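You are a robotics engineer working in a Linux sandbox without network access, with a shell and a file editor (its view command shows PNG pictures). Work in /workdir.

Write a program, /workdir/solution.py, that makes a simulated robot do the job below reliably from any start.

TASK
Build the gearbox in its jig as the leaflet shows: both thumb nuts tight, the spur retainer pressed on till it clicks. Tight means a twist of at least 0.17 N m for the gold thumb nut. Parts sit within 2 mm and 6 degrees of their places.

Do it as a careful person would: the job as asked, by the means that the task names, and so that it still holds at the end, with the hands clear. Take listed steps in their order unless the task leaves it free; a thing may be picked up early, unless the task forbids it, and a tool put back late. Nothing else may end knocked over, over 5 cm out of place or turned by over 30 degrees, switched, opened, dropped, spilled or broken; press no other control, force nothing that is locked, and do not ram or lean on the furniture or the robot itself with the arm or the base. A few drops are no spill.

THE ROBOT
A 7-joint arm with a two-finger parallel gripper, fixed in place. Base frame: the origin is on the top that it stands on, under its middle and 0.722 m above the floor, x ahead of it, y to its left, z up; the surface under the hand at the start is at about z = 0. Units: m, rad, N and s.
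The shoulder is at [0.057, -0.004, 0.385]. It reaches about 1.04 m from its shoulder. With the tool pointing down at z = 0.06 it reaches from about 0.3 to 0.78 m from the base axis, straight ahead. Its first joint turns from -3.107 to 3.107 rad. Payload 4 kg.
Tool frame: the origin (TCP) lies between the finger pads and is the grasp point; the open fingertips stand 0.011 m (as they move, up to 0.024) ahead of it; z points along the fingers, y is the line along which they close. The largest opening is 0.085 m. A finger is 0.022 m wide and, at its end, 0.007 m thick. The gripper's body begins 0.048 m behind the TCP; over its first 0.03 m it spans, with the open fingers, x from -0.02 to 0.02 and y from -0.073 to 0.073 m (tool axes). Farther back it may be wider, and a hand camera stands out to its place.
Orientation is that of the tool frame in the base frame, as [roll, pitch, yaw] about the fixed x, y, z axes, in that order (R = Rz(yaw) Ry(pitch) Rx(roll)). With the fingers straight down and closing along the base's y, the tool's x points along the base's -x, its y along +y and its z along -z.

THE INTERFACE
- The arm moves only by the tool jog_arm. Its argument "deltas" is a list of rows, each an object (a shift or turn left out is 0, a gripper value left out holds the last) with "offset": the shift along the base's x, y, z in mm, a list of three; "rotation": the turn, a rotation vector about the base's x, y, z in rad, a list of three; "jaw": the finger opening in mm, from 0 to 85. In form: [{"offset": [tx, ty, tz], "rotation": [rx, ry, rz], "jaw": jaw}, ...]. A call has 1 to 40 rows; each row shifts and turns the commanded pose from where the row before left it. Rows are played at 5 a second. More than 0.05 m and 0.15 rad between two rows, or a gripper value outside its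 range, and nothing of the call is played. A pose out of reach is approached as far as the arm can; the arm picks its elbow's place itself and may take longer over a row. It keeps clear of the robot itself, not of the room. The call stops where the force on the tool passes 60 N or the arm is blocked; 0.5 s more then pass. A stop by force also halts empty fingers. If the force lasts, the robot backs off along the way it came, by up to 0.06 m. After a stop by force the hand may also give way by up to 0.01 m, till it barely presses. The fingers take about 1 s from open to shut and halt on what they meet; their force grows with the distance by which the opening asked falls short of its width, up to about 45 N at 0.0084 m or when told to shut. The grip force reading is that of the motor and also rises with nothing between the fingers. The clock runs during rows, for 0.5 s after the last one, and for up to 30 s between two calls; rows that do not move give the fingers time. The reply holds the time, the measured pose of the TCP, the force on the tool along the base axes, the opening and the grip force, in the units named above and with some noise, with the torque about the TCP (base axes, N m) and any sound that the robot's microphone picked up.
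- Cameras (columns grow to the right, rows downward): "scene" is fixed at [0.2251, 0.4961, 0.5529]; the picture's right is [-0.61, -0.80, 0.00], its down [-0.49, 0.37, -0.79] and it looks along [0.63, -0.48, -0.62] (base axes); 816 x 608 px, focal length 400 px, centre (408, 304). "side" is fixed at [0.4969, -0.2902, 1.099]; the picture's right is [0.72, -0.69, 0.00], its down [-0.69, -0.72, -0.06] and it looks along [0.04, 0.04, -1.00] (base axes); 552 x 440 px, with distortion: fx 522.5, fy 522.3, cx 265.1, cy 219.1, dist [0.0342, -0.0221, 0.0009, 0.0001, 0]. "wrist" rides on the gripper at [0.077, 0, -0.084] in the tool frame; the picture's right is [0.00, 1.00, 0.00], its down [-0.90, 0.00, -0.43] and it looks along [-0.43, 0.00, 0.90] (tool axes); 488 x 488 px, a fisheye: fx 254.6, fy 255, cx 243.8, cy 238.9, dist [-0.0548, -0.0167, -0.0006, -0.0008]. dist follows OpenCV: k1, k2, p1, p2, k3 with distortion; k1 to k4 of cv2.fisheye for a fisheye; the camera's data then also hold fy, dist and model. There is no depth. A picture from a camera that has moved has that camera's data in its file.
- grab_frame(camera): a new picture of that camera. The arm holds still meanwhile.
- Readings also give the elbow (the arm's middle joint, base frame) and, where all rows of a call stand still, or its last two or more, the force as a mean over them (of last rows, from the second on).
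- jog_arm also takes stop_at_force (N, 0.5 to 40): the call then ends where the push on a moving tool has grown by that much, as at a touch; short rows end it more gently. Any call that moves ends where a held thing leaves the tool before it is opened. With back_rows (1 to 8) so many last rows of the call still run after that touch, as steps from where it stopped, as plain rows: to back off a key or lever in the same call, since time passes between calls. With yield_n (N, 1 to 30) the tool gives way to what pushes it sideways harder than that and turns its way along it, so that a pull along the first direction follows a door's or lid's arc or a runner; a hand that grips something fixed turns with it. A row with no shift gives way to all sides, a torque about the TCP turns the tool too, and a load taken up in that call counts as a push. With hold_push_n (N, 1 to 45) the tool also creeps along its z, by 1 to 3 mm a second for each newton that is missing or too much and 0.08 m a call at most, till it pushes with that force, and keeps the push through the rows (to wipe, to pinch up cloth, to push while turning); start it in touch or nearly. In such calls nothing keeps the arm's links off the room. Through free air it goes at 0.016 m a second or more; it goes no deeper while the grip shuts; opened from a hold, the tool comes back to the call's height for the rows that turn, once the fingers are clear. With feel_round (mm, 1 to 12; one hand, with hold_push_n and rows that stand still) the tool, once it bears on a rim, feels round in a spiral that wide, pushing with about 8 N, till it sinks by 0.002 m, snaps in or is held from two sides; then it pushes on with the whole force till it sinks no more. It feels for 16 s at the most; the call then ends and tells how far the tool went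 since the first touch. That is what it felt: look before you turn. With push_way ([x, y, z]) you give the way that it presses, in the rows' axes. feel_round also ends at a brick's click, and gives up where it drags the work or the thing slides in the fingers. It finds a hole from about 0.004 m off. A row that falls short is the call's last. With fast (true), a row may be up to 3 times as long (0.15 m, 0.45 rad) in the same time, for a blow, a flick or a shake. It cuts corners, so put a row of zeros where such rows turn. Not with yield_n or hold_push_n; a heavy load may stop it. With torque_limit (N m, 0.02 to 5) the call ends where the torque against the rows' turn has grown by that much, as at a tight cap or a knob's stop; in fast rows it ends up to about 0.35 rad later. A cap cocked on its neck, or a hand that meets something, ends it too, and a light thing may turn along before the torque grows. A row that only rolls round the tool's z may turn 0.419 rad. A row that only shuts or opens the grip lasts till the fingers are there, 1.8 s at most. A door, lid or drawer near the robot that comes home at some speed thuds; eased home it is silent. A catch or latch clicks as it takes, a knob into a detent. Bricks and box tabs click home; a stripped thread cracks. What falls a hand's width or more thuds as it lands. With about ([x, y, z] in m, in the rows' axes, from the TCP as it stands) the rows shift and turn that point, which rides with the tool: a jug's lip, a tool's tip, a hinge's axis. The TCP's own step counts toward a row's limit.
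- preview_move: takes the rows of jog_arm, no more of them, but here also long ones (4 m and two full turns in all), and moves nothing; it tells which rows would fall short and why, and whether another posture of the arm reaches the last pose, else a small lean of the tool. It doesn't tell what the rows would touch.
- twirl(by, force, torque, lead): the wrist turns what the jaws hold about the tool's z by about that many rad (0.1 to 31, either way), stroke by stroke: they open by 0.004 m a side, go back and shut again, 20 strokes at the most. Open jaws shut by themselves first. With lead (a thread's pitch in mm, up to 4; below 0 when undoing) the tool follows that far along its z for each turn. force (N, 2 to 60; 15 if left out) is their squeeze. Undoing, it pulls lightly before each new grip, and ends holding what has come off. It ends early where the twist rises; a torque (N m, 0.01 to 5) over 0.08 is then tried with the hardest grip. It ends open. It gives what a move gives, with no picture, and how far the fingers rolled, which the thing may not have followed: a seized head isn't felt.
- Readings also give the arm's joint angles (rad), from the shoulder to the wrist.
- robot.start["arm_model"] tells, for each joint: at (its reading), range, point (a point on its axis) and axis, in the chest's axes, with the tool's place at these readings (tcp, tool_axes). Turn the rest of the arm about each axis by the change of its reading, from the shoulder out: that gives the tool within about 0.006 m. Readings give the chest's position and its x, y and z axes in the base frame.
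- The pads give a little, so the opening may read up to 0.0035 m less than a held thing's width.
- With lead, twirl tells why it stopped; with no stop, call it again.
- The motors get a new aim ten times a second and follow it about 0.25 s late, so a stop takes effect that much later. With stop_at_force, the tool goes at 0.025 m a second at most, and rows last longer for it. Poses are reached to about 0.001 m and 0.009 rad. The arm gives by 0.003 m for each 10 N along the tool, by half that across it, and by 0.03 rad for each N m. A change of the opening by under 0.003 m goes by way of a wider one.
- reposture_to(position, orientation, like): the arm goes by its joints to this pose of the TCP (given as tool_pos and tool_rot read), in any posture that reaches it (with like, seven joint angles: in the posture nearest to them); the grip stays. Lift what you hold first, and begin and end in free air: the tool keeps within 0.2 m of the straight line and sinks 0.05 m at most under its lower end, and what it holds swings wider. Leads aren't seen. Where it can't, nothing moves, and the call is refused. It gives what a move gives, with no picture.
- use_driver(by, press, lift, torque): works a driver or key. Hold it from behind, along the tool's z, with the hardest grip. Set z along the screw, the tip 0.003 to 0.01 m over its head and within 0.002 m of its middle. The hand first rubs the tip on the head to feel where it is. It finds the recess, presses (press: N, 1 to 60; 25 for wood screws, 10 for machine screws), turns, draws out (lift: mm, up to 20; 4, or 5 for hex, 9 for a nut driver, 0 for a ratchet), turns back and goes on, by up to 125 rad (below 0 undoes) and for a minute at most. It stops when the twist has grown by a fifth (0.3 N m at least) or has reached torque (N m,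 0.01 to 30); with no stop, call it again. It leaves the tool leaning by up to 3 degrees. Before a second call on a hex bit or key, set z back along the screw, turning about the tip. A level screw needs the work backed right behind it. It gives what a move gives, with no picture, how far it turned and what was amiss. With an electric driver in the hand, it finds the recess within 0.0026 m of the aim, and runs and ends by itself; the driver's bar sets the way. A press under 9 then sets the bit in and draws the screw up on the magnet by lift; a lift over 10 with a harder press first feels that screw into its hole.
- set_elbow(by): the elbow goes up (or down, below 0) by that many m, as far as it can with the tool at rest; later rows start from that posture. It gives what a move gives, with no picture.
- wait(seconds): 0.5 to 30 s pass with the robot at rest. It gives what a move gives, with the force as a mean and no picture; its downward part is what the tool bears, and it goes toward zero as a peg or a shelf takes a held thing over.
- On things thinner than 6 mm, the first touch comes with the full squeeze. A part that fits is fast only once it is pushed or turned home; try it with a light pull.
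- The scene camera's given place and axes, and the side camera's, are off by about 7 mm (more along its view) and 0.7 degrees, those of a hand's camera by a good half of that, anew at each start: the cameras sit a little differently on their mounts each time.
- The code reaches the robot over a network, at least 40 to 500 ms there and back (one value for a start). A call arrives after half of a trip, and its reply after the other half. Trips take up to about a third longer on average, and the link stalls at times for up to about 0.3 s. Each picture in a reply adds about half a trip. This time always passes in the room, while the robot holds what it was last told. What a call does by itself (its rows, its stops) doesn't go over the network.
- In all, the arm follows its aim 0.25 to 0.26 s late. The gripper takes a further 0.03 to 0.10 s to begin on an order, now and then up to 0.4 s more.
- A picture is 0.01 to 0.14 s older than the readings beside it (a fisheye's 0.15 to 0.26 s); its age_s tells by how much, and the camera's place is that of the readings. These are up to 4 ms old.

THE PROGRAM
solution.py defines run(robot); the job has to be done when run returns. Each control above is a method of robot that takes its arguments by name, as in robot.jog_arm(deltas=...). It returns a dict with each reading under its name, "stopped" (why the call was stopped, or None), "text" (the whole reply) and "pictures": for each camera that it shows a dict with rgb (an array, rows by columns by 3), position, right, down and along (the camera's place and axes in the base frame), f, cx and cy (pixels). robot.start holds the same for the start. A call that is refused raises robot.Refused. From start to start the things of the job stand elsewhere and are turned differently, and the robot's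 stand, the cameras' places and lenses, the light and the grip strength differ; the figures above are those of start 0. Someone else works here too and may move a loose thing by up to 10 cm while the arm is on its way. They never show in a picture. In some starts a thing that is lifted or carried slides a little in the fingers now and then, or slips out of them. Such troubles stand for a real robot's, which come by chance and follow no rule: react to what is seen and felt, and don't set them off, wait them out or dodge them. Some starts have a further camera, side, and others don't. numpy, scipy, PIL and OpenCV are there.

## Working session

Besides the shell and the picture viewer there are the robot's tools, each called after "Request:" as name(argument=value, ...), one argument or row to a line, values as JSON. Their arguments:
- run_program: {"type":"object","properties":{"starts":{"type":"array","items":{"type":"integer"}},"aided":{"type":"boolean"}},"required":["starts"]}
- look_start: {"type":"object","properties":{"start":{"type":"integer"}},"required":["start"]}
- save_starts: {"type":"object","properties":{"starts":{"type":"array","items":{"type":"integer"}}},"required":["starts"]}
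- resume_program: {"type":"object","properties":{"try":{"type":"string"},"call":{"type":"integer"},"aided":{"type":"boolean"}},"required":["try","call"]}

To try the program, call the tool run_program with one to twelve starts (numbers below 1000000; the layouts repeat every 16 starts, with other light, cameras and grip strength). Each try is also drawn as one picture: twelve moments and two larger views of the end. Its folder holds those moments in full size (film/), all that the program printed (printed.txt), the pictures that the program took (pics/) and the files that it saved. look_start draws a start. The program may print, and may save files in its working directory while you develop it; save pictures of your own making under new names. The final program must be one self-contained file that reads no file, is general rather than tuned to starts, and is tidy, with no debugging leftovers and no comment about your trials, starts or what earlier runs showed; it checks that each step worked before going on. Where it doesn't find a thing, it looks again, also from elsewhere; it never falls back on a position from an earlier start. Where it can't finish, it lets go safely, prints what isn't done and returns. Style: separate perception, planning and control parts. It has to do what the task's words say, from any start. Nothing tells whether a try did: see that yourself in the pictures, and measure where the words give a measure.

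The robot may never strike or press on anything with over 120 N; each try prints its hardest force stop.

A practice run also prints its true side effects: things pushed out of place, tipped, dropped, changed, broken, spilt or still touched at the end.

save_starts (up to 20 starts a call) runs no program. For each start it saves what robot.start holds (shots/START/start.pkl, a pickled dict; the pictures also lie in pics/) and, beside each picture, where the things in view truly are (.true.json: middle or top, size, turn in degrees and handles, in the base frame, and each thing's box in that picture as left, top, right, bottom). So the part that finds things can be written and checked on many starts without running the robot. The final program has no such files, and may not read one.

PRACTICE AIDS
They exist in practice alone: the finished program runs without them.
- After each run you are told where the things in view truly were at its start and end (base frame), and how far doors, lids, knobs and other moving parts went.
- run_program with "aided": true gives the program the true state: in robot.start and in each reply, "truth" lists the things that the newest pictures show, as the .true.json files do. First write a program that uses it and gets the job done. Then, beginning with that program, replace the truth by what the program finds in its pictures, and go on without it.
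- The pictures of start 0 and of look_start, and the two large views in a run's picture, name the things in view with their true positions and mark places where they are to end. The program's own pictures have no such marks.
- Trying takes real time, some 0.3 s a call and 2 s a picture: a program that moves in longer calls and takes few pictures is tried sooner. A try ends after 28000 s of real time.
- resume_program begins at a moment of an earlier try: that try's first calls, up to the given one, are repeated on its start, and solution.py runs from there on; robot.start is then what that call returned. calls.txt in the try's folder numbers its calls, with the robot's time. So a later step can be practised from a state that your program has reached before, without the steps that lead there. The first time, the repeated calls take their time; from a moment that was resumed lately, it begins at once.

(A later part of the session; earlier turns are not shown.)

```bash
cd /workdir && cat src/a_head.py src/b_models.py src/c_camera.py
```

```text
"""Builds the leaflet's gearbox in its jig, guided by the hand camera and by touch.

Lengths are in millimetres, angles in radians and forces in newtons.
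The file runs from models over perception, planning and control to the job itself.
"""
import itertools
from contextlib import suppress
from dataclasses import dataclass, replace
from functools import cached_property, lru_cache

import cv2
import numpy as np
from scipy import ndimage
from scipy.optimize import least_squares
from scipy.spatial import ConvexHull, cKDTree
from scipy.spatial.transform import Rotation

# ======================================================================================
# Geometry
# ======================================================================================

X, Y, UP = np.eye(3)


def wrap(angle):
    return (angle + np.pi) % (2 * np.pi) - np.pi


def norm(v):
    return np.linalg.norm(v, axis=-1)


def unit(v):
    return v / (norm(v)[..., None] + 1e-12)


def rot(vector):
    return Rotation.from_rotvec(vector).as_matrix()


def rotvec(matrix):
    return Rotation.from_matrix(matrix).as_rotvec()


def bearing_of(v):
    return np.arctan2(v[1], v[0])


def spokes(count):
    """Evenly spread level unit vectors."""
    angle = np.arange(count) * 2 * np.pi / count
    return np.c_[np.cos(angle), np.sin(angle), np.zeros(count)]


class Pose:
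    """A rigid frame; `a @ b` chains frames and `a(points)` maps points out of it."""

    def __init__(self, p=(0, 0, 0), R=np.eye(3)):
        self.p, self.R = np.array(p, float), np.array(R, float)

    def __matmul__(self, other):
        return Pose(self(other.p), self.R @ other.R)

    def __call__(self, points):
        return np.asarray(points, float) @ self.R.T + self.p

    def local(self, points):
        return (np.asarray(points, float) - self.p) @ self.R

    def inverse(self):
        return Pose(-self.p @ self.R, self.R.T)

    def shifted(self, offset):
        return Pose(self.p + offset, self.R)

    def turned(self, vector, about):
        turn = rot(vector)
        return Pose(about + turn @ (self.p - about), turn @ self.R)

    def angle_to(self, other):
        return np.arccos(np.clip(((self.R * other.R).sum() - 1) / 2, -1, 1))

    def is_near(self, other, distance, angle):
        return norm(self.p - other.p) < distance and self.angle_to(other) < angle

    @property
    def yaw(self):
        return bearing_of(self.R[:, 0])

    @property
    def axis(self):
        return self.R[:, 2]

    @property
    def tilt(self):
        return np.arccos(np.clip(self.R[2, 2], -1, 1))


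def level_pose(x, y, z, yaw=0.0):
    return Pose((x, y, z), rot(yaw * UP))


def attitude(heading, lean=0.0):
    """Tool axes: camera side toward `heading`, fingers swung from the vertical toward it by `lean`."""
    return rot(heading * UP) @ np.diag([1.0, -1.0, -1.0]) @ rot(lean * Y)


def along_polygon(corners, spacing):
    """Evenly spaced points of a counter-clockwise polygon, and its outward normals there."""
    sides = np.roll(corners, -1, 0) - corners
    starts = np.r_[0, np.cumsum(norm(sides))]
    at = np.arange(spacing / 2, starts[-1], spacing)
    side = np.searchsorted(starts, at) - 1
    way = unit(sides)[side]
    return corners[side] + way * (at - starts[side])[:, None], np.c_[way[:, 1], -way[:, 0]]


def polygon_distance(points, corners):
    """Signed distance of points from a convex counter-clockwise polygon."""
    way = unit(np.roll(corners, -1, 0) - corners)
    outward = np.c_[way[:, 1], -way[:, 0]]
    return (points[..., :2] @ outward.T - (corners * outward).sum(1)).max(-1)


def rectangle(length, width):
    return np.array([[1, -1], [1, 1], [-1, 1], [-1, -1]]) * [length / 2, width / 2]


def at_height(points, z):
    return np.concatenate([points[..., :2], np.full(points.shape[:-1] + (1,), float(z))], -1)


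def joined(clouds):
    return np.concatenate([np.zeros((0, 3)), *clouds])


def distances(points, cloud):
    """From each point to the nearest one of a cloud."""
    return cKDTree(cloud).query(points)[0]


def prism_points(corners, low, high, spacing):
    """Points on the top and the sides of an upright prism."""
    grid = np.stack(np.meshgrid(*map(np.arange, corners.min(0), corners.max(0), (spacing, spacing))), -1)
    rim = np.r_[along_polygon(corners, spacing)[0], corners]
    return np.concatenate([at_height(grid[polygon_distance(grid, corners) < 0], high)]
                          + [at_height(rim, z) for z in np.arange(high, low, -spacing)])


def cylinder_points(radius, low, high, spacing):
    """Points all over an upright cylinder."""
    def ring(r, z):
        return spokes(int(2 * np.pi * r / spacing) + 3) * r + z * UP
    levels = np.linspace(low, high, int((high - low) / spacing) + 2)
    return np.concatenate([ring(radius, z) for z in levels]
                          + [ring(r, z) for r in np.arange(radius - spacing, 0, -spacing) for z in (low, high)])


# ======================================================================================
# Models: the kit and the robot
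# ======================================================================================

HALF_OUTLINE = np.array([[85.5, 1.9], [84.4, 5.2], [81.2, 7.9], [42.3, 28.0], [33.1, 29.5],
                         [-42.7, 17.0], [-78.1, 8.9], [-82.6, 7.2], [-85.4, 2.7]])
OUTLINE = np.r_[HALF_OUTLINE, HALF_OUTLINE[::-1] * [1, -1]]   # of case, cover and the line on the jig
JIG_PLATE, JIG_HEIGHT = rectangle(222, 94), 12.0
JIG_PINS = [(x, y * side, 0) for x, y in ((-91, 0), (-58, 17), (62, 24), (91, 0)) for side in (-1, 1)]
JIG_CLOUD = joined([prism_points(JIG_PLATE, -JIG_HEIGHT, 0, 4.5), *(cylinder_points(4, 0, 8, 4) + p for p in JIG_PINS)])
RACK_PLATE, RACK_HEIGHT, RACK_BOSSES = rectangle(175, 58), 5.0, (-62, 0, 62)
SHAFT_X, IDLER_X, DIFF_X, STUD_X = -34.0, -7.0, 33.0, 77.0     # stations along the case
CASE_TOP, BOSS_TOP, STUD_TOP, COVER_HEIGHT = 9.0, 17.0, 51.0, 27.0


@dataclass(frozen=True)
class Body:
    """An upright cylinder in a part's frame or, with no radius, the OUTLINE prism.

    `cue` tells how its inside differs from its outside in a picture: a colour ("-" before it where
    the colour is outside), "dark", "light" or just "edge". `rings` are (radius, cue) on its end faces.
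    """
    radius: float
    low: float
    high: float
    cue: str
    rings: tuple = ()
    x: float = 0.0
    teeth: float = 0.0          # how far they stand out of the radius
    hollow: bool = False
    weight: float = 1.0         # of its edges in a fit

    @cached_property
    def rim(self):
        """Points round the body at z = 0, and the outward normals there."""
        if not self.radius:
            return tuple(at_height(flat, 0) for flat in along_polygon(OUTLINE, 4.0))
        outward = spokes(int(max(16, 2.4 * self.radius)))
        return outward * self.radius + self.x * X, outward

    def hides(self, points, eye):
        """Which points lie behind the body, seen from `eye`."""
        rim, outward = self.rim
        normals = np.r_[outward[::2], [UP, -UP]]
        limits = np.r_[(rim * outward).sum(1)[::2] - 0.03 * self.radius, self.high, -self.low] - 0.2
        closing = (eye - points) @ normals.T + 1e-9
        crossing = (limits - points @ normals.T) / closing
        return np.where(closing < 0, crossing, 0).max(1) < np.where(closing > 0, crossing, 1).min(1)


@dataclass(frozen=True)
class Hold:
    """A place for the fingers: two upright lines on a part, `width` apart, from `low` to `high`."""
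    width: float
    low: float
    high: float
    tips: tuple                 # heights for the fingertips over the part's foot, the best first
    x: float = 0.0
    sides: int = 1              # from how many sides a part that isn't round can be taken here
    firm: float = 8.0           # the length of contact at which the part can't swing between the pads


@dataclass(frozen=True, eq=False)
class Kind:
    """A kind of part. Its frame has the origin under its middle and z up, as it is built in."""
    name: str
    colour: str
    bodies: tuple
    holds: tuple
    reversible: bool = False    # the same either way up
    rests: tuple = (np.pi / 2,)     # the tilts at which it can lie once it has fallen over

    @cached_property
    def height(self):
        return max(body.high for body in self.bodies)

    @cached_property
    def is_round(self):
        return all(body.radius for body in self.bodies)

    @cached_property
    def widest(self):
        return max(self.bodies, key=lambda body: body.radius or np.inf)

    @cached_property
    def radius(self):
        return self.widest.radius + self.widest.teeth or OUTLINE.max()

    @cached_property
    def middle(self):
        return (self.widest.low + self.widest.high) / 2 * UP

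    @cached_property
    def cloud(self):
        return np.concatenate([cylinder_points(b.radius + b.teeth, b.low, b.high, 3.5) + b.x * X if b.radius
                               else prism_points(OUTLINE, -0.1, b.high, 4.5) for b in self.bodies])


CASE = Kind("gearbox case", "", (
    Body(0, 0, CASE_TOP, "edge"),
    Body(14.1, CASE_TOP, 12.8, "light", ((11.6, "dark"),), SHAFT_X),
    Body(17.1, CASE_TOP, 12.8, "light", ((14.6, "dark"),), DIFF_X),
    Body(8, CASE_TOP, BOSS_TOP, "light", ((4.0, "dark"),), IDLER_X),
    *(Body(3, CASE_TOP, STUD_TOP, "edge", (), x) for x in (-STUD_X, STUD_X))),
    (Hold(16, CASE_TOP, BOSS_TOP, (10.2,), IDLER_X, 24), Hold(59, 0, CASE_TOP, (1.5,), 31, 2)))
COVER = Kind("gearbox cover", "blue", (
    Body(0, 0, COVER_HEIGHT, "blue"),
    Body(14.2, COVER_HEIGHT, 31, "edge", (), SHAFT_X, hollow=True),
    Body(17.2, COVER_HEIGHT, 31, "edge", (), DIFF_X, hollow=True),
    *(Body(radius, COVER_HEIGHT, COVER_HEIGHT, "dark", (), x)
      for x, radius in ((-STUD_X, 3), (SHAFT_X, 5.4), (DIFF_X, 7.3), (STUD_X, 3)))),
    (Hold(59, 0, COVER_HEIGHT, (2, 5, 10, 14), 31, 2, 25),))
BLUE_BEARING = Kind("large blue bearing", "cyan", (
    Body(14, 0, 8, "edge", ((11.8, "cyan"), (8.0, "-cyan"), (6.4, "dark"))),), (Hold(28, 0, 8, (3.6, 1.5)),), True)
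RED_BEARING = Kind("small red bearing", "red", (
    Body(11, 0, 8, "edge", ((9.1, "red"), (5.7, "-red"), (3.9, "dark"))),), (Hold(22, 0, 8, (3.6, 1.5)),), True)
PIN = Kind("idler pin", "", (Body(3.8, 0.6, 21.4, "edge"),), (Hold(8, 0, 22, (9.5, 14, 1.5)),), True)
IDLER = Kind("idler gear", "", (
    Body(15.6, 0, 12, "light", ((3.7, "dark"),), teeth=0.9),), (Hold(31, 0, 12, (2, 7)),), True)
DIFF = Kind("differential gear", "black", (
    Body(6, 0, 8, "edge"), Body(23.2, 8, 20, "edge", teeth=1.0), Body(23.2, 8, 20, "black", teeth=1.0, weight=0.3),
    Body(6, 20, 41.2, "edge"), Body(5.2, 42, 42, "edge", weight=4.0)),
    (Hold(12, 20, 42, (24,)), Hold(47, 8, 20, (6,))), rests=(2.23, 0.425))
SHAFT = Kind("top shaft", "black", (
    Body(4, 0, 8, "edge"), Body(10.6, 8, 20, "edge", teeth=0.8), Body(10.6, 8, 20, "black", teeth=0.8, weight=0.3),
    Body(3.9, 20, 61.6, "edge")),
    (Hold(8, 20, 62, (35, 24, 48)),), rests=(1.73,))
NUT = Kind("gold thumb nut", "gold", (
    Body(7.6, 0, 2.4, "gold", ((2.9, "dark"),)), Body(10.4, 2.4, 12, "gold", ((2.9, "dark"),), teeth=0.5)),
    (Hold(22, 2.4, 12, (3,)),), rests=(np.pi / 2, np.pi))
SLIPPER = Kind("slipper plate", "orange", (
    Body(18.7, 0, 8, "orange", ((3.7, "dark"),)),), (Hold(38, 0, 8, (1.5,)),), True)
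SPUR = Kind("yellow spur gear", "yellow", (
    Body(27, 0, 8, "yellow", ((3.7, "dark"),), teeth=0.9),), (Hold(53, 0, 8, (1.5,)),), True)
RETAINER = Kind("spur retainer", "purple", (
    Body(4, 0, 0, "dark"), Body(7.7, 0, 14, "purple", teeth=0.5)), (Hold(16.5, 0, 14, (3,)),), rests=(np.pi / 2, np.pi))
RACK_BOSS = Kind("boss of the rack", "", (Body(10.4, RACK_HEIGHT, 13, "edge", ((4.5, "dark"),)),), ())


@dataclass(frozen=True, eq=False)
class Step:
    """A part's place: its station along the case and the height of its foot over the jig."""
    kind: Kind
    x: float
    z: float
    entry: float                # how far over its place it first meets other parts
    guided: float               # how far over its place it can be let go without falling off
    proud: float = 0.0          # how far over its place it rests until it is fastened


STEPS = (Step(CASE, 0, 0, 9, 5.5),
         Step(BLUE_BEARING, DIFF_X, 9, 4, 5.5), Step(RED_BEARING, SHAFT_X, 9, 4, 5.5),
         Step(PIN, IDLER_X, 9, 8, 5), Step(IDLER, IDLER_X, 17, 14, 10),
         Step(DIFF, DIFF_X, 9, 12, 5), Step(SHAFT, SHAFT_X, 9, 12, 5),
         Step(COVER, 0, 9, 62, 37),
         Step(NUT, STUD_X, 36, 15, 11, 6), Step(NUT, -STUD_X, 36, 15, 11, 6),
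         Step(BLUE_BEARING, DIFF_X, 36, 15, 10), Step(RED_BEARING, SHAFT_X, 36, 35, 30),
         Step(SLIPPER, SHAFT_X, 44, 27, 22), Step(SPUR, SHAFT_X, 52, 19, 14),
         Step(RETAINER, SHAFT_X, 60, 11, 8, 4))


@lru_cache
def assembly(count, station=None):
    """The gearbox after so many steps, or just the round parts on one of its stations, as one part."""
    steps = [step for step in STEPS[:count] if station is None or step.kind.is_round and step.x == station]
    return Kind("gearbox", "", tuple(replace(body, x=body.x + step.x, low=body.low + step.z, high=body.high + step.z)
                                     for step in steps for body in step.kind.bodies), ())


LEAFLET_WIDTH = 422.0
CEILING = 280.0                                                # nothing on the table stands taller
SHOULDER = np.array([60.0, 0.0, 385.0])
UPPER_ARM, FOREARM, HAND = 421.0, 314.5, 310.0
OPEN, PAD_HALF_WIDTH = 85.0, 11.0
NOMINAL_MOUNT = Pose((77, 0, -84), rot(-0.445 * Y) @ rot(np.pi / 2 * UP))
ROBOT_STAND = joined([prism_points(rectangle(220, 345) + [17, 45], 65, 102, 12), cylinder_points(108, 0, 65, 15),
                      cylinder_points(50, 100, 400, 15) + at_height(SHOULDER, 0),
                      cylinder_points(30, 100, 400, 15) + [-55, 170, 0]])
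ROBOT_MARGIN = joined([cylinder_points(140, 200, 750, 30) + at_height(SHOULDER, 0),     # where the arm won't go
                       cylinder_points(90, 100, 750, 30) + [-55, 170, 0]])


def tip_reach(opening):
    """How far the fingertips stand ahead of the TCP."""
    return np.interp(opening, [0, 10, 20, 30, 40, 50, 60, 70, 85],
                     [24.0, 24.4, 24.2, 23.5, 22.4, 20.8, 18.9, 16.2, 10.9])


def hand_boxes(opening, closing_to=None):
    """The hand as boxes (low corner, high corner) in the tool frame, from the fingertips back."""
    inner = opening if closing_to is None else closing_to
    gap, half, tip, heel = inner / 2, opening / 2, tip_reach(inner), -70 - 0.28 * opening
    links = zip(np.linspace(half + 31, min(61 + half / 4, 67), 4)[1:], np.linspace(tip - 53, heel + 5, 4))
    finger = np.array([[[-11, gap, tip - 9], [11, half + 7.5, tip]],
                       [[-11, gap, tip - 42], [11, half + 14, tip - 7]],
                       [[-19, gap, heel], [19, half + 31, tip - 41]],
                       *([[-14, gap, heel], [14, y, z]] for y, z in links)])
    body = [[[-20, -46, -100], [20, 46, -50]], [[-39, -39, -240], [39, 39, -95]],
            [[-57, -22, -132], [-35, 22, -81]], [[35, -17, -130], [108, 17, -78]],
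            [[35, -47, -177], [82, 47, -133]], [[-55, -55, -360], [55, 55, -240]]]
    return np.r_[np.stack([finger, np.sort(finger * [1, -1, 1], axis=1)], 1).reshape(-1, 2, 3), body]


HAND_CLEARANCES = np.r_[[1.5] * 12, [6.0] * 6]                  # for each of these boxes


# ======================================================================================
# Perception: pictures and the camera's calibration
# ======================================================================================

# For each colour: its hue and the spread of it in degrees, and the least saturation that counts.
HUES = {"red": (4, 20, 0.08), "orange": (27.5, 12, 0.15), "gold": (43, 18, 0.15), "yellow": (54, 12, 0.17),
        "cyan": (193, 22, 0.08), "blue": (218, 18, 0.2), "purple": (272, 32, 0.1)}


def sample(image, pixels):
    """Bilinear look-up at pixel positions of any shape; zero outside the picture."""
    flat = pixels.reshape(-1, 2).astype(np.float32)
    grid = np.r_[flat, np.zeros((-len(flat) % 1024 or 1024, 2), np.float32)].reshape(-1, 1024, 2)
    values = cv2.remap(image, grid, None, cv2.INTER_LINEAR).reshape((-1,) + image.shape[2:])
    return values[:len(flat)].reshape(pixels.shape[:-1] + image.shape[2:])


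def blur(image, sigma):
    return cv2.GaussianBlur(image, (0, 0), sigma)


def ramp(value, zero, one):
    return np.clip((value - zero) / (one - zero), 0, 1)


def likeness(image, colour):
    """How much each pixel of a white-balanced picture has a colour, from 0 to 1."""
    hue, saturation, value = cv2.split(cv2.cvtColor(image, cv2.COLOR_RGB2HSV))
    saturation = saturation * value / (value + 0.08)
    if colour == "black":
        return ramp(value, 0.62, 0.25) * ramp(saturation, 0.45, 0.25)
    middle, spread, least = HUES[colour]
    return ramp(abs((hue - middle + 180) % 360 - 180), spread, spread / 2) * ramp(saturation, least, least + 0.45)


class Camera:
    """The hand's fisheye camera and its place on the tool."""

    def __init__(self, picture):
        self.focal = np.array([picture["f"], picture["fy"]])
        self.centre = np.array([picture["cx"], picture["cy"]])
        self.poly = np.r_[np.asarray(picture["dist"])[::-1], 1.0]
        self.mount = NOMINAL_MOUNT
        rows, columns = picture["rgb"].shape[:2]
        self.pixel_rays = self.rays(np.stack(np.meshgrid(np.arange(columns), np.arange(rows)), -1))
        self.masks = {}

    def remount(self, mount):
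        self.mount, self.masks = mount, {}

    def project(self, points):
        off_axis = np.hypot(points[..., 0], points[..., 1]) + 1e-9
        angle = np.minimum(np.arctan2(off_axis, points[..., 2]), 1.45)
        scale = angle * np.polyval(self.poly, angle * angle) / off_axis
        return self.centre + self.focal * points[..., :2] * scale[..., None]

    def rays(self, pixels):
        flat = (pixels - self.centre) / self.focal
        angle = bent = norm(flat) + 1e-9
        for _ in range(8):
            angle = np.minimum(bent / np.polyval(self.poly, angle * angle), 1.5)
        return np.concatenate([flat * (np.sin(angle) / bent)[..., None], np.cos(angle)[..., None]], -1)

    def behind_hand(self, points, opening, margin=0.0):
        """Which points (tool frame) the fingers or the palm hide."""
        eye = self.mount.p
        step = 1 / (points - eye + 1e-9)
        hidden = np.zeros(points.shape[:-1], bool)
        for low, high in hand_boxes(opening)[:-4]:
            a, b = (low - margin - eye) * step, (high + margin - eye) * step
            enter, leave = np.minimum(a, b).max(-1), np.maximum(a, b).min(-1)
            hidden |= (enter < leave) & (enter < 1) & (leave > 0)
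        return hidden

    def clear_pixels(self, opening):
        """1 where a picture shows the room, 0 on the hand and outside the lens."""
        key = round(opening)
        if key not in self.masks:
            hand = self.behind_hand(self.mount(self.pixel_rays * 1000), opening, 2.0)
            self.masks[key] = ((self.pixel_rays[..., 2] > np.cos(1.08)) & ~hand).astype(np.float32)
        return self.masks[key]


class View:
    """One picture with the tool pose at which it was taken."""

    def __init__(self, camera, rgb, tool, opening):
        self.camera, self.rgb, self.tool, self.opening = camera, rgb, tool, opening

    @property
    def pose(self):
        return self.tool @ self.camera.mount

    @property
    def clear(self):
        return self.camera.clear_pixels(self.opening)

    @cached_property
    def shade(self):
        """Logarithm of the brightness."""
        return np.log(self.rgb.mean(2, dtype=np.float32) + 20)

    @property
    def balanced(self):
        """The picture scaled so that the table is a neutral 1."""
        pixels = self.rgb[::4, ::4][self.clear[::4, ::4] > 0]
        light = pixels[(pixels.min(1) >= np.median(pixels.min(1)))]
        unclipped = light[light.max(1) < 250]
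        return self.rgb / np.median(unclipped if len(unclipped) > 100 else light, 0).astype(np.float32)

    @lru_cache(maxsize=16)
    def layer(self, colour):
        """The picture's likeness to a colour or, given none, its brightness without soft shadows."""
        if colour:
            return blur(likeness(self.balanced, colour), 0.6)
        return 1.6 * (blur(self.shade, 0.6) - 0.85 * blur(self.shade, 2.5))

    def project(self, points):
        return self.camera.project(self.pose.local(points))

    def sees(self, points):
        return sample(self.clear, self.project(points)) > 0.99

    def on_level(self, pixels, z):
        """Where the rays of these pixels meet the level z."""
        pose = self.pose
        rays = self.camera.rays(pixels) @ pose.R.T
        return pose.p + rays * ((z - pose.p[2]) / np.minimum(rays[..., 2], -1e-3))[..., None]


class Chart:
    """A square grid of cells over the table."""

    def __init__(self, centre, half, cell):
        self.cell = cell
        ticks = np.arange(-half, half + cell / 2, cell)
        self.xy = np.stack(np.meshgrid(ticks, ticks), -1) + centre[:2]

    def pixels(self, view, z):
        return view.project(at_height(self.xy, z))

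    def slopes(self, view, z):
        """The view's edges on the level z, as vectors toward the light side with lengths up to 1."""
        pixels = self.pixels(view, z)
        shade = blur(sample(blur(view.shade, 0.7), pixels), 0.8)
        slope = np.stack(np.gradient(shade)[::-1], -1)
        clear = cv2.erode(sample(view.clear, pixels), np.ones((5, 5))) > 0.99
        return slope / (norm(slope)[..., None] + 0.04) * clear[..., None]

    def marks(self, points):
        """1 on the cells that the points fall into."""
        edges = [np.r_[ticks, ticks[-1] + self.cell] - self.cell / 2 for ticks in (self.xy[:, 0, 1], self.xy[0, :, 0])]
        return np.float32(np.histogram2d(points[:, 1], points[:, 0], edges)[0] > 0)

    def match(self, field, corners, yaws):
        """For each cell, the best score and yaw of a polygon: along marks, or darker than the table on slopes."""
        points, normals = along_polygon(corners, self.cell)
        half = int(norm(points).max() / self.cell) + 2
        layers = cv2.split(blur(np.float32(field), 1.0))
        best, best_yaw = np.full(field.shape[:2], -np.inf), np.zeros(field.shape[:2])
        for yaw in yaws:
            turn = rot(yaw * UP)[:2, :2]
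            column, row = (np.round(points @ turn.T / self.cell).astype(int) + half).T
            kernel = np.zeros((2 * half + 1, 2 * half + 1, len(layers)), np.float32)
            np.add.at(kernel, (row, column), (normals @ turn.T if len(layers) > 1 else 1) / len(points))
            score = sum(cv2.filter2D(layer, -1, kernel[..., index], borderType=cv2.BORDER_CONSTANT)
                        for index, layer in enumerate(layers))
            best_yaw[score > best], best = yaw, np.maximum(best, score)
        return best, best_yaw

    def peaks(self, score, yaws=None, z=0.0, count=1, apart=20.0):
        """Level poses at the highest peaks of a score."""
        row, column = np.nonzero((score == ndimage.maximum_filter(score, int(2 * apart / self.cell))) & (score > 0))
        order = np.argsort(-score[row, column])[:count]
        return [level_pose(*self.xy[cell], z, 0.0 if yaws is None else yaws[cell])
                for cell in zip(row[order], column[order])]


def thin_light_lines(view):
    """Sub-pixel points on the middles of thin light lines."""
    gx, gy, xx, xy, yy = (ndimage.gaussian_filter(view.shade, 1.0, order=order, truncate=6)
                          for order in ((0, 1), (1, 0), (0, 2), (1, 1), (2, 0)))
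    bend = (xx + yy) / 2 - np.hypot((xx - yy) / 2, xy)
    angle = 0.5 * np.arctan2(2 * xy, xx - yy) + np.pi / 2
    across = np.stack([np.cos(angle), np.sin(angle)], -1)
    step = -across * ((gx * across[..., 0] + gy * across[..., 1]) / np.minimum(bend, -1e-9))[..., None]
    row, column = np.nonzero((bend < -0.02) & (abs(step).max(-1) <= 0.55) & (view.clear > 0))
    return np.c_[column, row] + step[row, column]


def trace_outline(view, pixels, jig):
    """Follows the white outline near a guess of the jig: the share of it seen, its pixels, a better guess."""
    points = jig.local(view.on_level(pixels, JIG_HEIGHT))
    near = abs(polygon_distance(points, OUTLINE)) < 14
    pixels, points = pixels[near], points[near]

    def moved(x, chosen):
        return level_pose(x[0], x[1], 0, x[2] / 80).local(chosen) * (1 + x[3] / 80)

    x = np.zeros(4)
    for gate in (9.0, 5.0, 2.5, 1.2):
        close = abs(polygon_distance(moved(x, points), OUTLINE)) < gate
        if close.sum() < 40:
            return 0.0, pixels[:0], jig
        x = least_squares(lambda x: polygon_distance(moved(x, points[close]), OUTLINE), x,
                          loss="cauchy", f_scale=gate / 3).x
    close = abs(polygon_distance(moved(x, points), OUTLINE)) < 0.7
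    gaps = cKDTree(moved(x, points[close])[:, :2]).query(along_polygon(OUTLINE, 3.0)[0])[0]
    return np.mean(gaps < 2.0), pixels[close], jig @ level_pose(x[0], x[1], 0, x[2] / 80)


def spot_jig(view, guess=None):
    """Looks for the jig's plate and then for the outline on it; gives what trace_outline gives."""
    guesses, turns = [guess], np.radians([-3, 0, 3])
    if guess is None:
        chart = Chart(view.pose.p, 560, 3.0)
        plates = chart.match(chart.slopes(view, JIG_HEIGHT), JIG_PLATE, np.radians(np.arange(0, 180, 4)))
        guesses, turns = chart.peaks(*plates, count=3, apart=60), np.radians(np.r_[-12:13:3, 168:193:3])
    pixels = thin_light_lines(view)
    traces = [(0.0, pixels[:0], guess)]
    for rough in guesses:
        chart = Chart(rough.p, 150, 2.0)
        lines = chart.match(chart.marks(view.on_level(pixels, JIG_HEIGHT)), OUTLINE, rough.yaw + turns)
        traces += [trace_outline(view, pixels, pose) for pose in chart.peaks(*lines, JIG_HEIGHT, 2, 8)]
    return max(traces, key=lambda trace: trace[0])


def calibrate(camera, traces, jig):
    """Fits the camera's mount and the jig's pose to outlines (view, pixels); also gives the misfit."""
    rays = [(view.tool, camera.rays(pixels[::2])) for view, pixels in traces]

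    def unpack(x):
        return NOMINAL_MOUNT @ Pose(x[:3], rot(x[3:6] / 500)), jig @ level_pose(x[6], x[7], 0, x[8] / 100)

    def misfits(x):
        mount, plate = unpack(x)
        errors = []
        for tool, ray in rays:
            eye = plate.inverse() @ tool @ mount
            way = ray @ eye.R.T
            errors.append(polygon_distance(eye.p - way * (eye.p[2] / way[:, 2:]), OUTLINE) * 150 / eye.p[2])
        return np.concatenate(errors + [0.15 * x[:6]])

    fit = least_squares(misfits, least_squares(misfits, np.zeros(9)).x, loss="soft_l1", f_scale=0.3, max_nfev=20)
    return (*unpack(fit.x), np.median(abs(fit.fun)))
```

```bash
cd /workdir && cat src/e_fit.py src/g_survey.py
```

```text
# ======================================================================================
# Perception: fitting a part's model to pictures
# ======================================================================================

SHADES = ("edge", "dark", "light")      # the cues that go by brightness


@dataclass(eq=False)
class Part:
    kind: Kind
    pose: Pose = None
    score: float = 0.0          # how well the pictures bore this pose out, up to about 1
    disturbed: bool = False     # it fell or was knocked, so it may lie anyhow and on anything
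    setbacks: int = 0
    misses: int = 0             # failed grips in a row; after a few, something else may have been taken for it

    @property
    def middle(self):
        return self.pose(self.kind.middle)

    @property
    def cloud(self):
        return self.pose(self.kind.cloud)

    def hides(self, points, eye):
        points, eye = self.pose.local(points), self.pose.local(eye)
        return np.any([body.hides(points, eye) for body in self.kind.bodies if not body.hollow], 0)

    def edges(self, eye):
        """Cues, points, tangents, outward normals, weights and teeth along the edges that show from `eye`."""
        kind, eye = self.kind, self.pose.local(eye)
        edges = [([cue] * len(points), points, along, outward, [body.weight] * len(points),
                  [body.teeth * (cue == body.cue)] * len(points))
                 for body in kind.bodies for cue, points, along, outward in contours(body, eye) if len(points)]
        cues, points, along, outward, weight, teeth = map(np.concatenate, zip(*edges))
        cues[(cues == kind.widest.cue) & (cues == kind.colour)
             & kind.widest.hides(points + outward + 50 * unit(points - eye), eye)] = "edge"
        return cues, self.pose(points), along @ self.pose.R.T, outward @ self.pose.R.T, weight, teeth


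def contours(body, eye):
    """The edges of a body as seen from `eye` in its frame: (cue, points, tangents, outward normals)."""
    rim, outward = body.rim
    along, facing = np.cross(UP, outward), ((eye - rim) * outward).sum(1) > 0
    for z, face_shows in ((body.high, eye[2] > body.high), (body.low, eye[2] < body.low)):
        if not face_shows and body.low < body.high:
            yield body.cue.replace("light", "edge"), rim[facing] + z * UP, along[facing], outward[facing]
        elif face_shows:
            shown = ~facing | (body.cue in SHADES)
            yield body.cue, rim[shown] + z * UP, along[shown], outward[shown]
            for radius, cue in body.rings:
                ways = spokes(int(max(16, 2.4 * radius)))
                yield cue, ways * radius + [body.x, 0, z], np.cross(UP, ways), ways
    if body.radius:
        toward = at_height(eye - body.x * X, 0)
        heights = np.arange(body.low + 1, body.high, 2.5)[:, None]
        for side in (-1, 1):
            way = rot(side * np.arccos(min(body.radius / (norm(toward) + 1e-9), 1)) * UP) @ unit(toward)
            yield (body.cue.replace("light", "edge"), way * body.radius + body.x * X + heights * UP,
                   0 * heights + UP, 0 * heights + way)


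def agreement(cue, step):
    """How well the step from outside to inside an edge bears out its cue."""
    if cue in SHADES:
        contrast = step / (abs(step) + 0.15)
        return {"edge": abs(contrast), "dark": -contrast, "light": contrast}[cue]
    return -step if cue[0] == "-" else step


class Probes:
    """Pairs of pixels across a part's edges, which rate many small moves of the part at once.

    A move is a weighted sum of `freedoms`: rows of a shift and a turn about the part's middle.
    """

    def __init__(self, part, views, freedoms, slack=0.0, blockers=()):
        self.groups, expected = [], 0.0
        for view in views:
            eye = view.pose.p
            cues, points, along, outward, weight, teeth = part.edges(eye)
            across = np.cross(along, unit(points - eye))
            weight *= norm(across) * np.where(cues == "edge", 0.5, 1.0)
            for other in (part, *blockers):
                weight[other.hides(points, eye)] = 0
            span = np.maximum(1.1 * norm(points - eye) / view.camera.focal[0], teeth) + slack
            across = unit(across) * (np.sign((across * outward).sum(1)) * span)[:, None]
            shifts = freedoms[:, None, :3] + np.cross(freedoms[:, None, 3:], points - part.middle)
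            flow = (view.project(points + 0.01 * shifts) - view.project(points)) * 100
            pairs = view.project(np.stack([points - across, points + across]))
            expected += weight.sum()
            weight *= view.sees(points)
            for cue in sorted(set(cues[weight > 0])):
                used = (cues == cue) & (weight > 0)
                layer = view.layer("" if cue in SHADES else cue.lstrip("-"))
                self.groups.append((cue, layer, np.float32(pairs[:, used]), np.float32(flow[:, used]), weight[used]))
        self.total = max(sum(group[-1].sum() for group in self.groups), 0.4 * expected, 1.0)

    def rate(self, moves):
        scores = np.zeros(len(moves))
        for cue, layer, pairs, flow, weight in self.groups:
            inside, outside = sample(layer, pairs[:, None] + np.tensordot(np.float32(moves), flow, 1))
            scores += agreement(cue, inside - outside) @ weight
        return scores / self.total


def freedoms_of(shifts=(), turns=()):
    return np.array([np.r_[shift, 0, 0, 0] for shift in shifts] + [np.r_[0, 0, 0, turn] for turn in turns])


def moved(part, move, score):
    return Part(part.kind, part.pose.turned(move[3:], part.middle).shifted(move[:3]), score)


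def scan(part, views, reach, step, blockers=(), ways=(X, Y)):
    """The best pose on a grid of shifts."""
    ticks = np.arange(-round(reach / step), round(reach / step) + 1) * step
    moves, freedoms = np.stack(np.meshgrid(ticks, ticks), -1).reshape(-1, 2), freedoms_of(ways)
    scores = Probes(part, views, freedoms, 0.3 * step, blockers).rate(moves)
    return moved(part, moves[scores.argmax()] @ freedoms, scores.max())


def refine(part, views, freedoms, blockers=()):
    """The best pose within a few lengths of each freedom, by drawing ever closer round the best moves."""
    random = np.random.default_rng(0)
    probes = Probes(part, views, freedoms, 0.0, blockers)
    mean, spread = np.zeros(len(freedoms)), np.eye(len(freedoms))
    for _ in range(5 + len(freedoms)):
        draws = random.multivariate_normal(0 * mean, spread, 25 * len(freedoms))
        moves = mean + np.r_[draws, -draws]
        best = moves[np.argsort(0.002 * norm(moves) ** 2 - probes.rate(moves))[:len(moves) // 7]]
        mean, spread = best.mean(0), 0.15 * spread + (best - mean).T @ (best - mean) / len(best)
    return moved(part, mean @ freedoms, probes.rate(mean[None])[0])


def level_freedoms(kind):
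    return freedoms_of([X, Y], [] if kind.is_round else [0.02 * UP])


def best_of(fits):
    return max(fits, key=lambda fit: fit.score)


def prominence(part, views):
    """How much better the model fits in its place than beside it."""
    beside = spokes(12)[:, :2] * min(part.kind.radius + 10, 25)
    return part.score - max(Probes(part, views, freedoms_of([X, Y])).rate(beside).mean(), 0)


def nearest_views(views, point, count):
    return sorted((view for view in views if view.sees(point)), key=lambda view: norm(view.pose.p - point))[:count]


def fit_level(part, views, reach, blockers=()):
    """The part's best place within `reach`, at its present height and tilt."""
    step = max(min(norm(view.pose.p - part.middle) for view in views) / 170, reach / 14)
    turns = [0.0] if part.kind.is_round else np.linspace(-1, 1, 5) * reach / 150
    rough = best_of(scan(Part(part.kind, part.pose.turned(turn * UP, part.middle)), views, reach, step, blockers)
                    for turn in turns)
    return refine(rough, views, level_freedoms(part.kind), blockers)


def fit_anew(part, views, reach, blockers=()):
    """Like fit_level, but leaves a known place only for one that fits clearly better."""
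    near = refine(part, views, 0.7 * level_freedoms(part.kind), blockers)
    far = fit_level(part, views, reach, blockers)
    return far if far.score > near.score + 0.08 or far.pose.is_near(near.pose, 1, 0.02) else near


def resting(kind, place, bearing, tilt):
    """The part with its middle over a place, tipped toward a bearing and touching the level of that place."""
    axes = rot(bearing * UP) @ rot(tilt * Y)
    return Part(kind, Pose(at_height(place - axes @ kind.middle, place[2] - (kind.cloud @ axes[2]).min()), axes))


def fit_tipped(kind, place, views, reach, blockers=()):
    """The best pose of a round part that has fallen over or leans on something."""
    def rough(*tilts):
        guesses = [resting(kind, place, bearing_of(way), tilt) for tilt in tilts
                   for way in spokes(1 if tilt == np.pi else int(6 + kind.height * np.sin(tilt) / 2.5))]
        return sorted((scan(guess, views, reach, reach / 8, blockers) for guess in guesses),
                      key=lambda fit: -fit.score)[:3]

    swivel = freedoms_of([X, Y], [3 / max(kind.radius, kind.height) * UP])
    lying = [refine(refine(fit, views, 1.5 * swivel, blockers), views, swivel, blockers)
             for tilt in kind.rests for fit in rough(tilt)]
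    leaning = [fit_freely(fit, views, blockers) for fit in rough(0.4, 0.8)]
    return best_of(Part(kind, fit.pose, fit.score - handicap)     # with more freedom, chance fits better
                   for fits, handicap in ((lying, 0.02), (leaning, 0.06)) for fit in fits if fit.pose.tilt > 0.2)


def fit_askew(part, views, blockers=()):
    """The best pose of a long part that may lean on something."""
    fit = fit_freely(fit_freely(part, views, blockers), views, blockers)
    return Part(part.kind, fit.pose, fit.score - 0.06)


def fit_freely(part, views, blockers=()):
    """Refines a pose in place, height and tilt, which takes views from more than one side."""
    turns = part.pose.R.T[:2 if part.kind.is_round else 3] * 2 / max(part.kind.radius, 0.6 * part.kind.height)
    for scale in (1.5, 0.7):
        part = refine(part, views, scale * freedoms_of(np.eye(3), turns), blockers)
    return part


def fit_held(part, view, pinch):
    """The pose of a long part between the fingers, where it may have swung about the point `pinch`."""
    def swung(angle):
        guess = Part(part.kind, part.pose.turned(angle * view.tool.R[:, 1], pinch))
        return replace(guess, score=refine(guess, [view], freedoms_of([UP])).score - 0.06 * (angle != 0))

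    return best_of(map(swung, np.radians(np.arange(-32, 33, 2))))


# ======================================================================================
# Perception: finding things on the table
# ======================================================================================

FAINT, LIKELY, CERTAIN = 0.18, 0.27, 0.4     # scores of a fit


def stereo_points(first, second):
    """Points of the room that can be matched between two pictures a small sideways step apart."""
    strength = abs(np.gradient(blur(first.shade, 1.0), axis=1)) * cv2.erode(first.clear, np.ones((15, 15)))
    row, column = np.nonzero((strength == ndimage.maximum_filter(strength, 5)) & (strength > 0.025))
    pixels = np.c_[column, row][::len(row) // 1500 + 1]
    rays, nearness = first.camera.rays(pixels) @ first.pose.R.T, np.linspace(1 / 3000, 1 / 90, 140)
    window = np.stack(np.meshgrid(np.arange(-6, 7, 1.5), np.arange(-4, 5, 2)), -1).reshape(-1, 2)
    shades = {view: blur(view.shade, 0.6) for view in (first, second)}

    def patches(view, centres):
        values = sample(shades[view], centres[:, None] + window)
        return unit(values - values.mean(1, keepdims=True))

    wanted = patches(first, pixels)
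    likes = np.stack([(wanted * patches(second, second.project(first.pose.p + rays / near))).sum(1)
                      for near in nearness], 1)
    best = np.clip(likes.argmax(1), 1, len(nearness) - 2)
    before, peak, after = (likes[np.arange(len(best)), best + step] for step in (-1, 0, 1))
    rival = np.where(abs(np.arange(len(nearness)) - best[:, None]) > 4, likes, -1).max(1)
    exact = best + 0.5 * (after - before) / (2 * peak - before - after + 1e-9)
    points = first.pose.p + rays / np.interp(exact, np.arange(len(nearness)), nearness)[:, None]
    return points[(peak > 0.88) & (1 - rival > 2.5 * (1 - peak) + 0.02) & second.sees(points)]


def find_sheet(points):
    """The largest steep flat sheet among points, as a cloud from the table up, or None."""
    if len(points) < 30:
        return None
    a, b, c = points[np.random.default_rng(0).integers(len(points), size=(3, 1500))]
    normals = unit(np.cross(b - a, c - a))
    votes = (abs(points @ normals.T - (a * normals).sum(1)) < 6) & (abs(abs(normals[:, 2]) - 0.45) < 0.3)
    best = votes.sum(0).argmax()
    members, across = points[votes[:, best]], unit(np.cross(UP, normals[best]))
    members = members[np.argsort(members @ across)]
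    members = max(np.split(members, np.flatnonzero(np.diff(members @ across) > 70) + 1), key=len)
    if len(members) < 30 or np.ptp(members[:, 2]) < 70:
        return None
    normal = np.linalg.svd(members - members.mean(0), full_matrices=False)[2][-1]
    across = unit(np.cross(UP, normal))
    sheet = Pose(members.mean(0) + 5 * UP, np.c_[across, np.cross(normal, across), normal])
    ends = np.sort(sheet.local(members)[:, 0])[[1, -2]]
    ends += np.clip(LEAFLET_WIDTH - np.ptp(ends), 3, 30) * np.array([-1, 1])
    slope = (np.array([0, CEILING]) - sheet.p[2]) / sheet.R[2, 1]
    grid = np.stack(np.meshgrid(np.linspace(*ends, 40), np.linspace(*slope, 36)), -1).reshape(-1, 2)
    return sheet(at_height(grid, 0))


def find_obstacles(pairs):
    """A cloud on the leaflets and on whatever else stands taller than the parts."""
    def tall(points):
        return points[(points[:, 2] > 72) & (points[:, 2] < CEILING) & (norm(points - SHOULDER) < 1250)
                      & (distances(points, ROBOT_STAND) > 50)]

    groups, clouds = [tall(stereo_points(*pair)) for pair in pairs], []
    while (sheet := find_sheet(joined(groups))) is not None:
        clouds.append(sheet)
        groups = [points[distances(points, sheet) > 50] for points in groups]
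    seen_twice = joined(a[distances(a, b) < 20] for a, b in itertools.permutations(groups, 2))
    for top in np.unique(np.round(seen_twice / 12) * 12, axis=0):
        clouds.append(cylinder_points(12, 0, top[2] + 18, 12) + at_height(top, 0))
    return joined(clouds)


def table_pixels(view, obstacles):
    """1 where a view shows neither the hand nor an obstacle, fading toward them."""
    mask = np.uint8(np.pad(view.clear[1:-1, 1:-1], 1))
    for pixel, distance in zip(view.project(obstacles).astype(int).tolist(), norm(obstacles - view.pose.p)):
        cv2.circle(mask, pixel, int(8 * view.camera.focal[0] / distance) + 1, 0, -1)
    return ramp(cv2.distanceTransform(mask, cv2.DIST_L2, 3), 1, 25)


class Mosaic(Chart):
    """The table from above, blended from several views."""

    LEVEL = 10.0

    def __init__(self, views, obstacles, centre, half):
        super().__init__(centre, half, 2.0)
        total, weights = 0.0, 1e-9
        for view in views:
            pixels = self.pixels(view, self.LEVEL)
            weight = sample(table_pixels(view, joined([obstacles, ROBOT_STAND])), pixels)
            weight *= (300 / norm(at_height(self.xy, 0) - view.pose.p)) ** 3
            shade = sample(view.shade, pixels)
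            layers = np.dstack([sample(view.balanced, pixels) - 1, self.slopes(view, self.LEVEL),
                                shade - blur(shade, 12 / self.cell)])
            total, weights = total + np.float32(layers * weight[..., None]), weights + np.float32(weight)
        tint, self.edges, self.detail = np.split(total / weights[..., None], [3, 5], -1)
        self.image, self.seen = tint + 1, weights > 0.02

    def blobs(self, colour, radius):
        """For each cell, how much it is the middle of a patch of that colour and size."""
        layer = likeness(self.image, colour)
        return blur(layer, 0.7 * radius / self.cell) - 1.6 * blur(layer, 1.6 * radius / self.cell) - 0.005

    @cached_property
    def specks(self):
        """For each cell, how much it is the middle of a small dark spot."""
        (yy, xy), (_, xx) = map(np.gradient, np.gradient(blur(self.detail, 3.5 / self.cell)))
        return ((xx + yy) / 2 - 0.7 * np.hypot((xx - yy) / 2, xy)) / self.cell ** 2 - 0.0004

    def vacancy(self, cloud):
        """True on the cells that a cloud leaves free."""
        return cv2.morphologyEx(self.marks(cloud), cv2.MORPH_CLOSE, np.ones((5, 5))) == 0

    def strays(self, vacant):
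        """Poses at the plainest spots on the open table, whatever their colour."""
        return self.peaks(self.specks * vacant * ramp(blur(self.image.min(-1), 25 / self.cell), 0.65, 0.9), count=5)

    def candidates(self, kind, vacant):
        """Rough poses where a part of this kind might be, the likeliest first."""
        if kind.is_round:
            score = self.blobs(kind.colour, kind.radius) if kind.colour else self.specks
            return self.peaks(score * vacant, count=8 if kind.colour else 40, apart=max(kind.radius, 10))
        edges = self.edges
        if kind.colour:
            edges = -np.stack(np.gradient(blur(likeness(self.image, kind.colour), 3 / self.cell))[::-1], -1)
        score, yaws = self.match(edges * ndimage.minimum_filter(vacant, 5)[..., None], OUTLINE,
                                 np.radians(np.arange(0, 360, 5)))
        return self.peaks(score * vacant, yaws, count=4, apart=40)


def find_rack(mosaic, views, jig):
    """A cloud for the low plate with three bosses that stands near the jig, if there is one."""
    score, yaws = mosaic.match(mosaic.edges, RACK_PLATE, np.radians(np.arange(0, 180, 3)))
    score *= polygon_distance(jig.local(at_height(mosaic.xy, 0)), JIG_PLATE) > 20
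    racks = [(FAINT, joined([]))]
    for plate in mosaic.peaks(score, yaws, count=4, apart=50):
        if witnesses := nearest_views(views, plate.p, 3):
            bosses = [fit_level(Part(RACK_BOSS, plate @ Pose(x * X)), witnesses, 10) for x in RACK_BOSSES]
            racks.append((np.mean([prominence(boss, witnesses) for boss in bosses]), joined(
                [plate(prism_points(RACK_PLATE, 0, RACK_HEIGHT, 4.5)), *(boss.cloud for boss in bosses)])))
    return max(racks, key=lambda rack: rack[0])[1]


def find_bare_table(mosaic, things):
    """Points of plain table within the ring of the things that stand on it."""
    plain = mosaic.seen & (abs(mosaic.image - 1) < 0.35).all(-1) & (abs(mosaic.detail[..., 0]) < 0.15)
    points = mosaic.xy[::6, ::6][ndimage.minimum_filter(plain, 25)[::6, ::6]]
    return at_height(points[polygon_distance(points, things[ConvexHull(things[:, :2]).vertices, :2]) < -25], 0)


class Bench:
    """All that is known about the table."""

    def __init__(self, kinds):
        self.jig = self.gearbox = None
        self.fixtures = self.obstacles = self.bare_table = joined([])
        self.parts = [Part(kind) for kind in kinds]
        self.built = []

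    def others(self, part=None):
        return [other for other in self.parts if other is not part and other.pose is not None]

    def neighbours(self, part, place):
        return [other for other in self.others(part) if norm(other.middle - place) < other.kind.radius + 70]

    def cloud(self, without=None):
        return joined([self.fixtures, self.obstacles, *(other.cloud for other in self.others(without))])

    def place_of(self, step):
        return self.gearbox @ level_pose(step.x, 0, step.z)

    def fit_gearbox(self, count, views):
        """Measures the gearbox, with so many parts in it, within its play in the jig; False if it isn't there."""
        fit = fit_level(Part(assembly(count), self.jig), views, 3)
        if fit.score > LIKELY:
            self.gearbox = fit.pose
            for part, step in zip(self.built, STEPS):
                part.pose = self.place_of(step)
        return fit.score > LIKELY

    def fit_place(self, step, views):
        """A step's place, centred on the parts that are already on its station."""
        whole, stack = (Part(assembly(len(self.built), station), self.gearbox) for station in (None, step.x))
        if stack.kind.bodies:
            stack = refine(stack, views, 0.5 * freedoms_of([X, Y]), [whole])
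        return self.place_of(step).shifted(stack.pose.p - whole.pose.p)

    def levels_under(self, part, place):
        """Heights at which the part may have come to rest near a place."""
        cloud = self.cloud(part)
        gaps = norm((cloud - place)[:, :2])
        tops = [cloud[gaps < reach, 2].max(initial=0) for reach in (4, part.kind.radius)]
        return sorted({0, *np.round(tops), *[JIG_HEIGHT] * bool(max(tops) > JIG_HEIGHT)})

    def has_room_for(self, fit, part):
        """Whether a fit of the part keeps out of the other things and isn't merely their shadow."""
        core = fit.cloud + 0.25 * (fit.middle - fit.cloud)
        covers = [] if part.kind.colour in HUES else self.others(part)
        return (np.mean(distances(core, self.cloud(part)) < 3.5) < 0.3
                and all(np.mean(other.hides(core, fit.middle + 1000 * UP)) < 0.5 for other in covers))

    def best_fit(self, part, guess, views, reach):
        """The part's best pose near a guess, standing or not; a score of 0 where there is no room for it."""
        kind, place = part.kind, guess.middle
        blockers = self.neighbours(part, place)
        levels = self.levels_under(part, place) if part.disturbed else [0]
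        fits = [fit_level(Part(kind, level_pose(*place[:2], z, guess.pose.yaw)), views, reach, blockers)
                for z in levels]
        if guess.pose.tilt > 0.05:
            unchanged = fit_level(guess, views, reach, blockers)
            fits.append(Part(kind, unchanged.pose, unchanged.score * (1.12 if guess.pose.tilt > 1 else 0.96)))
        if not kind.is_round:
            fits.append(fit_askew(best_of(fits), views, blockers))
        elif len(fits) > 1 or part.disturbed or len(kind.rests) > 1 or prominence(fits[0], views) < CERTAIN:
            fits += [fit_tipped(kind, at_height(place, z), views, reach + 4, blockers) for z in levels]
        fits = [Part(kind, fit.pose, fit.score * self.has_room_for(fit, part)) for fit in fits]
        return best_of(fits + self.fits_in_place(part, place, views))

    def fits_in_place(self, part, near, views):
        """Fits of the part on the station that is next to be filled, if that is near."""
        step = STEPS[len(self.built)]
        place = self.place_of(step)
        if part.kind is not step.kind or not part.disturbed or norm((place.p - near)[:2]) > 25:
            return []
        blockers = self.neighbours(part, place.p)
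        return [refine(Part(part.kind, place.shifted(rise * UP)), views, 0.5 * level_freedoms(part.kind), blockers)
                for rise in np.arange(0, step.entry + 1, 3)]

    def sightings(self, part, mosaic, views):
        """Fits of the part at the places of a mosaic that suggest it, the most convincing first."""
        kind = part.kind
        vacant, strays = mosaic.vacancy(self.cloud(part)), []
        if part.disturbed:
            strays = mosaic.strays(vacant) * kind.is_round
            loose = [other.cloud for other in self.others(part) if other not in self.built]
            vacant = mosaic.vacancy(joined([self.obstacles, *loose]))
        company, found = joined([self.fixtures, *(other.cloud for other in self.others(part))])[::20], []
        for pose in mosaic.candidates(kind, vacant) + strays:
            witnesses = nearest_views(views, pose.p, 3)
            if not witnesses:
                continue
            levels = self.levels_under(part, pose.p) if part.disturbed else [0]
            fit = best_of(fit_level(Part(kind, pose.shifted(z * UP)), witnesses, 8 + kind.radius / 8) for z in levels)
            if fit.score < 0.35 and (pose in strays or fit.score > 0.12 and (kind.colour or part.disturbed)):
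                askew = fit_tipped(kind, pose.p, witnesses, 10) if kind.is_round else fit_askew(fit, witnesses)
                fit = best_of([fit, askew])
            if self.has_room_for(fit, part):
                remoteness = ramp(distances(fit.middle, company), 90, 250) * (kind.colour not in HUES)
                found.append(Part(kind, fit.pose, prominence(fit, witnesses) * (1 - 0.5 * remoteness)))
        return sorted((fit for fit in found if fit.score > 0.12), key=lambda fit: -fit.score)
```

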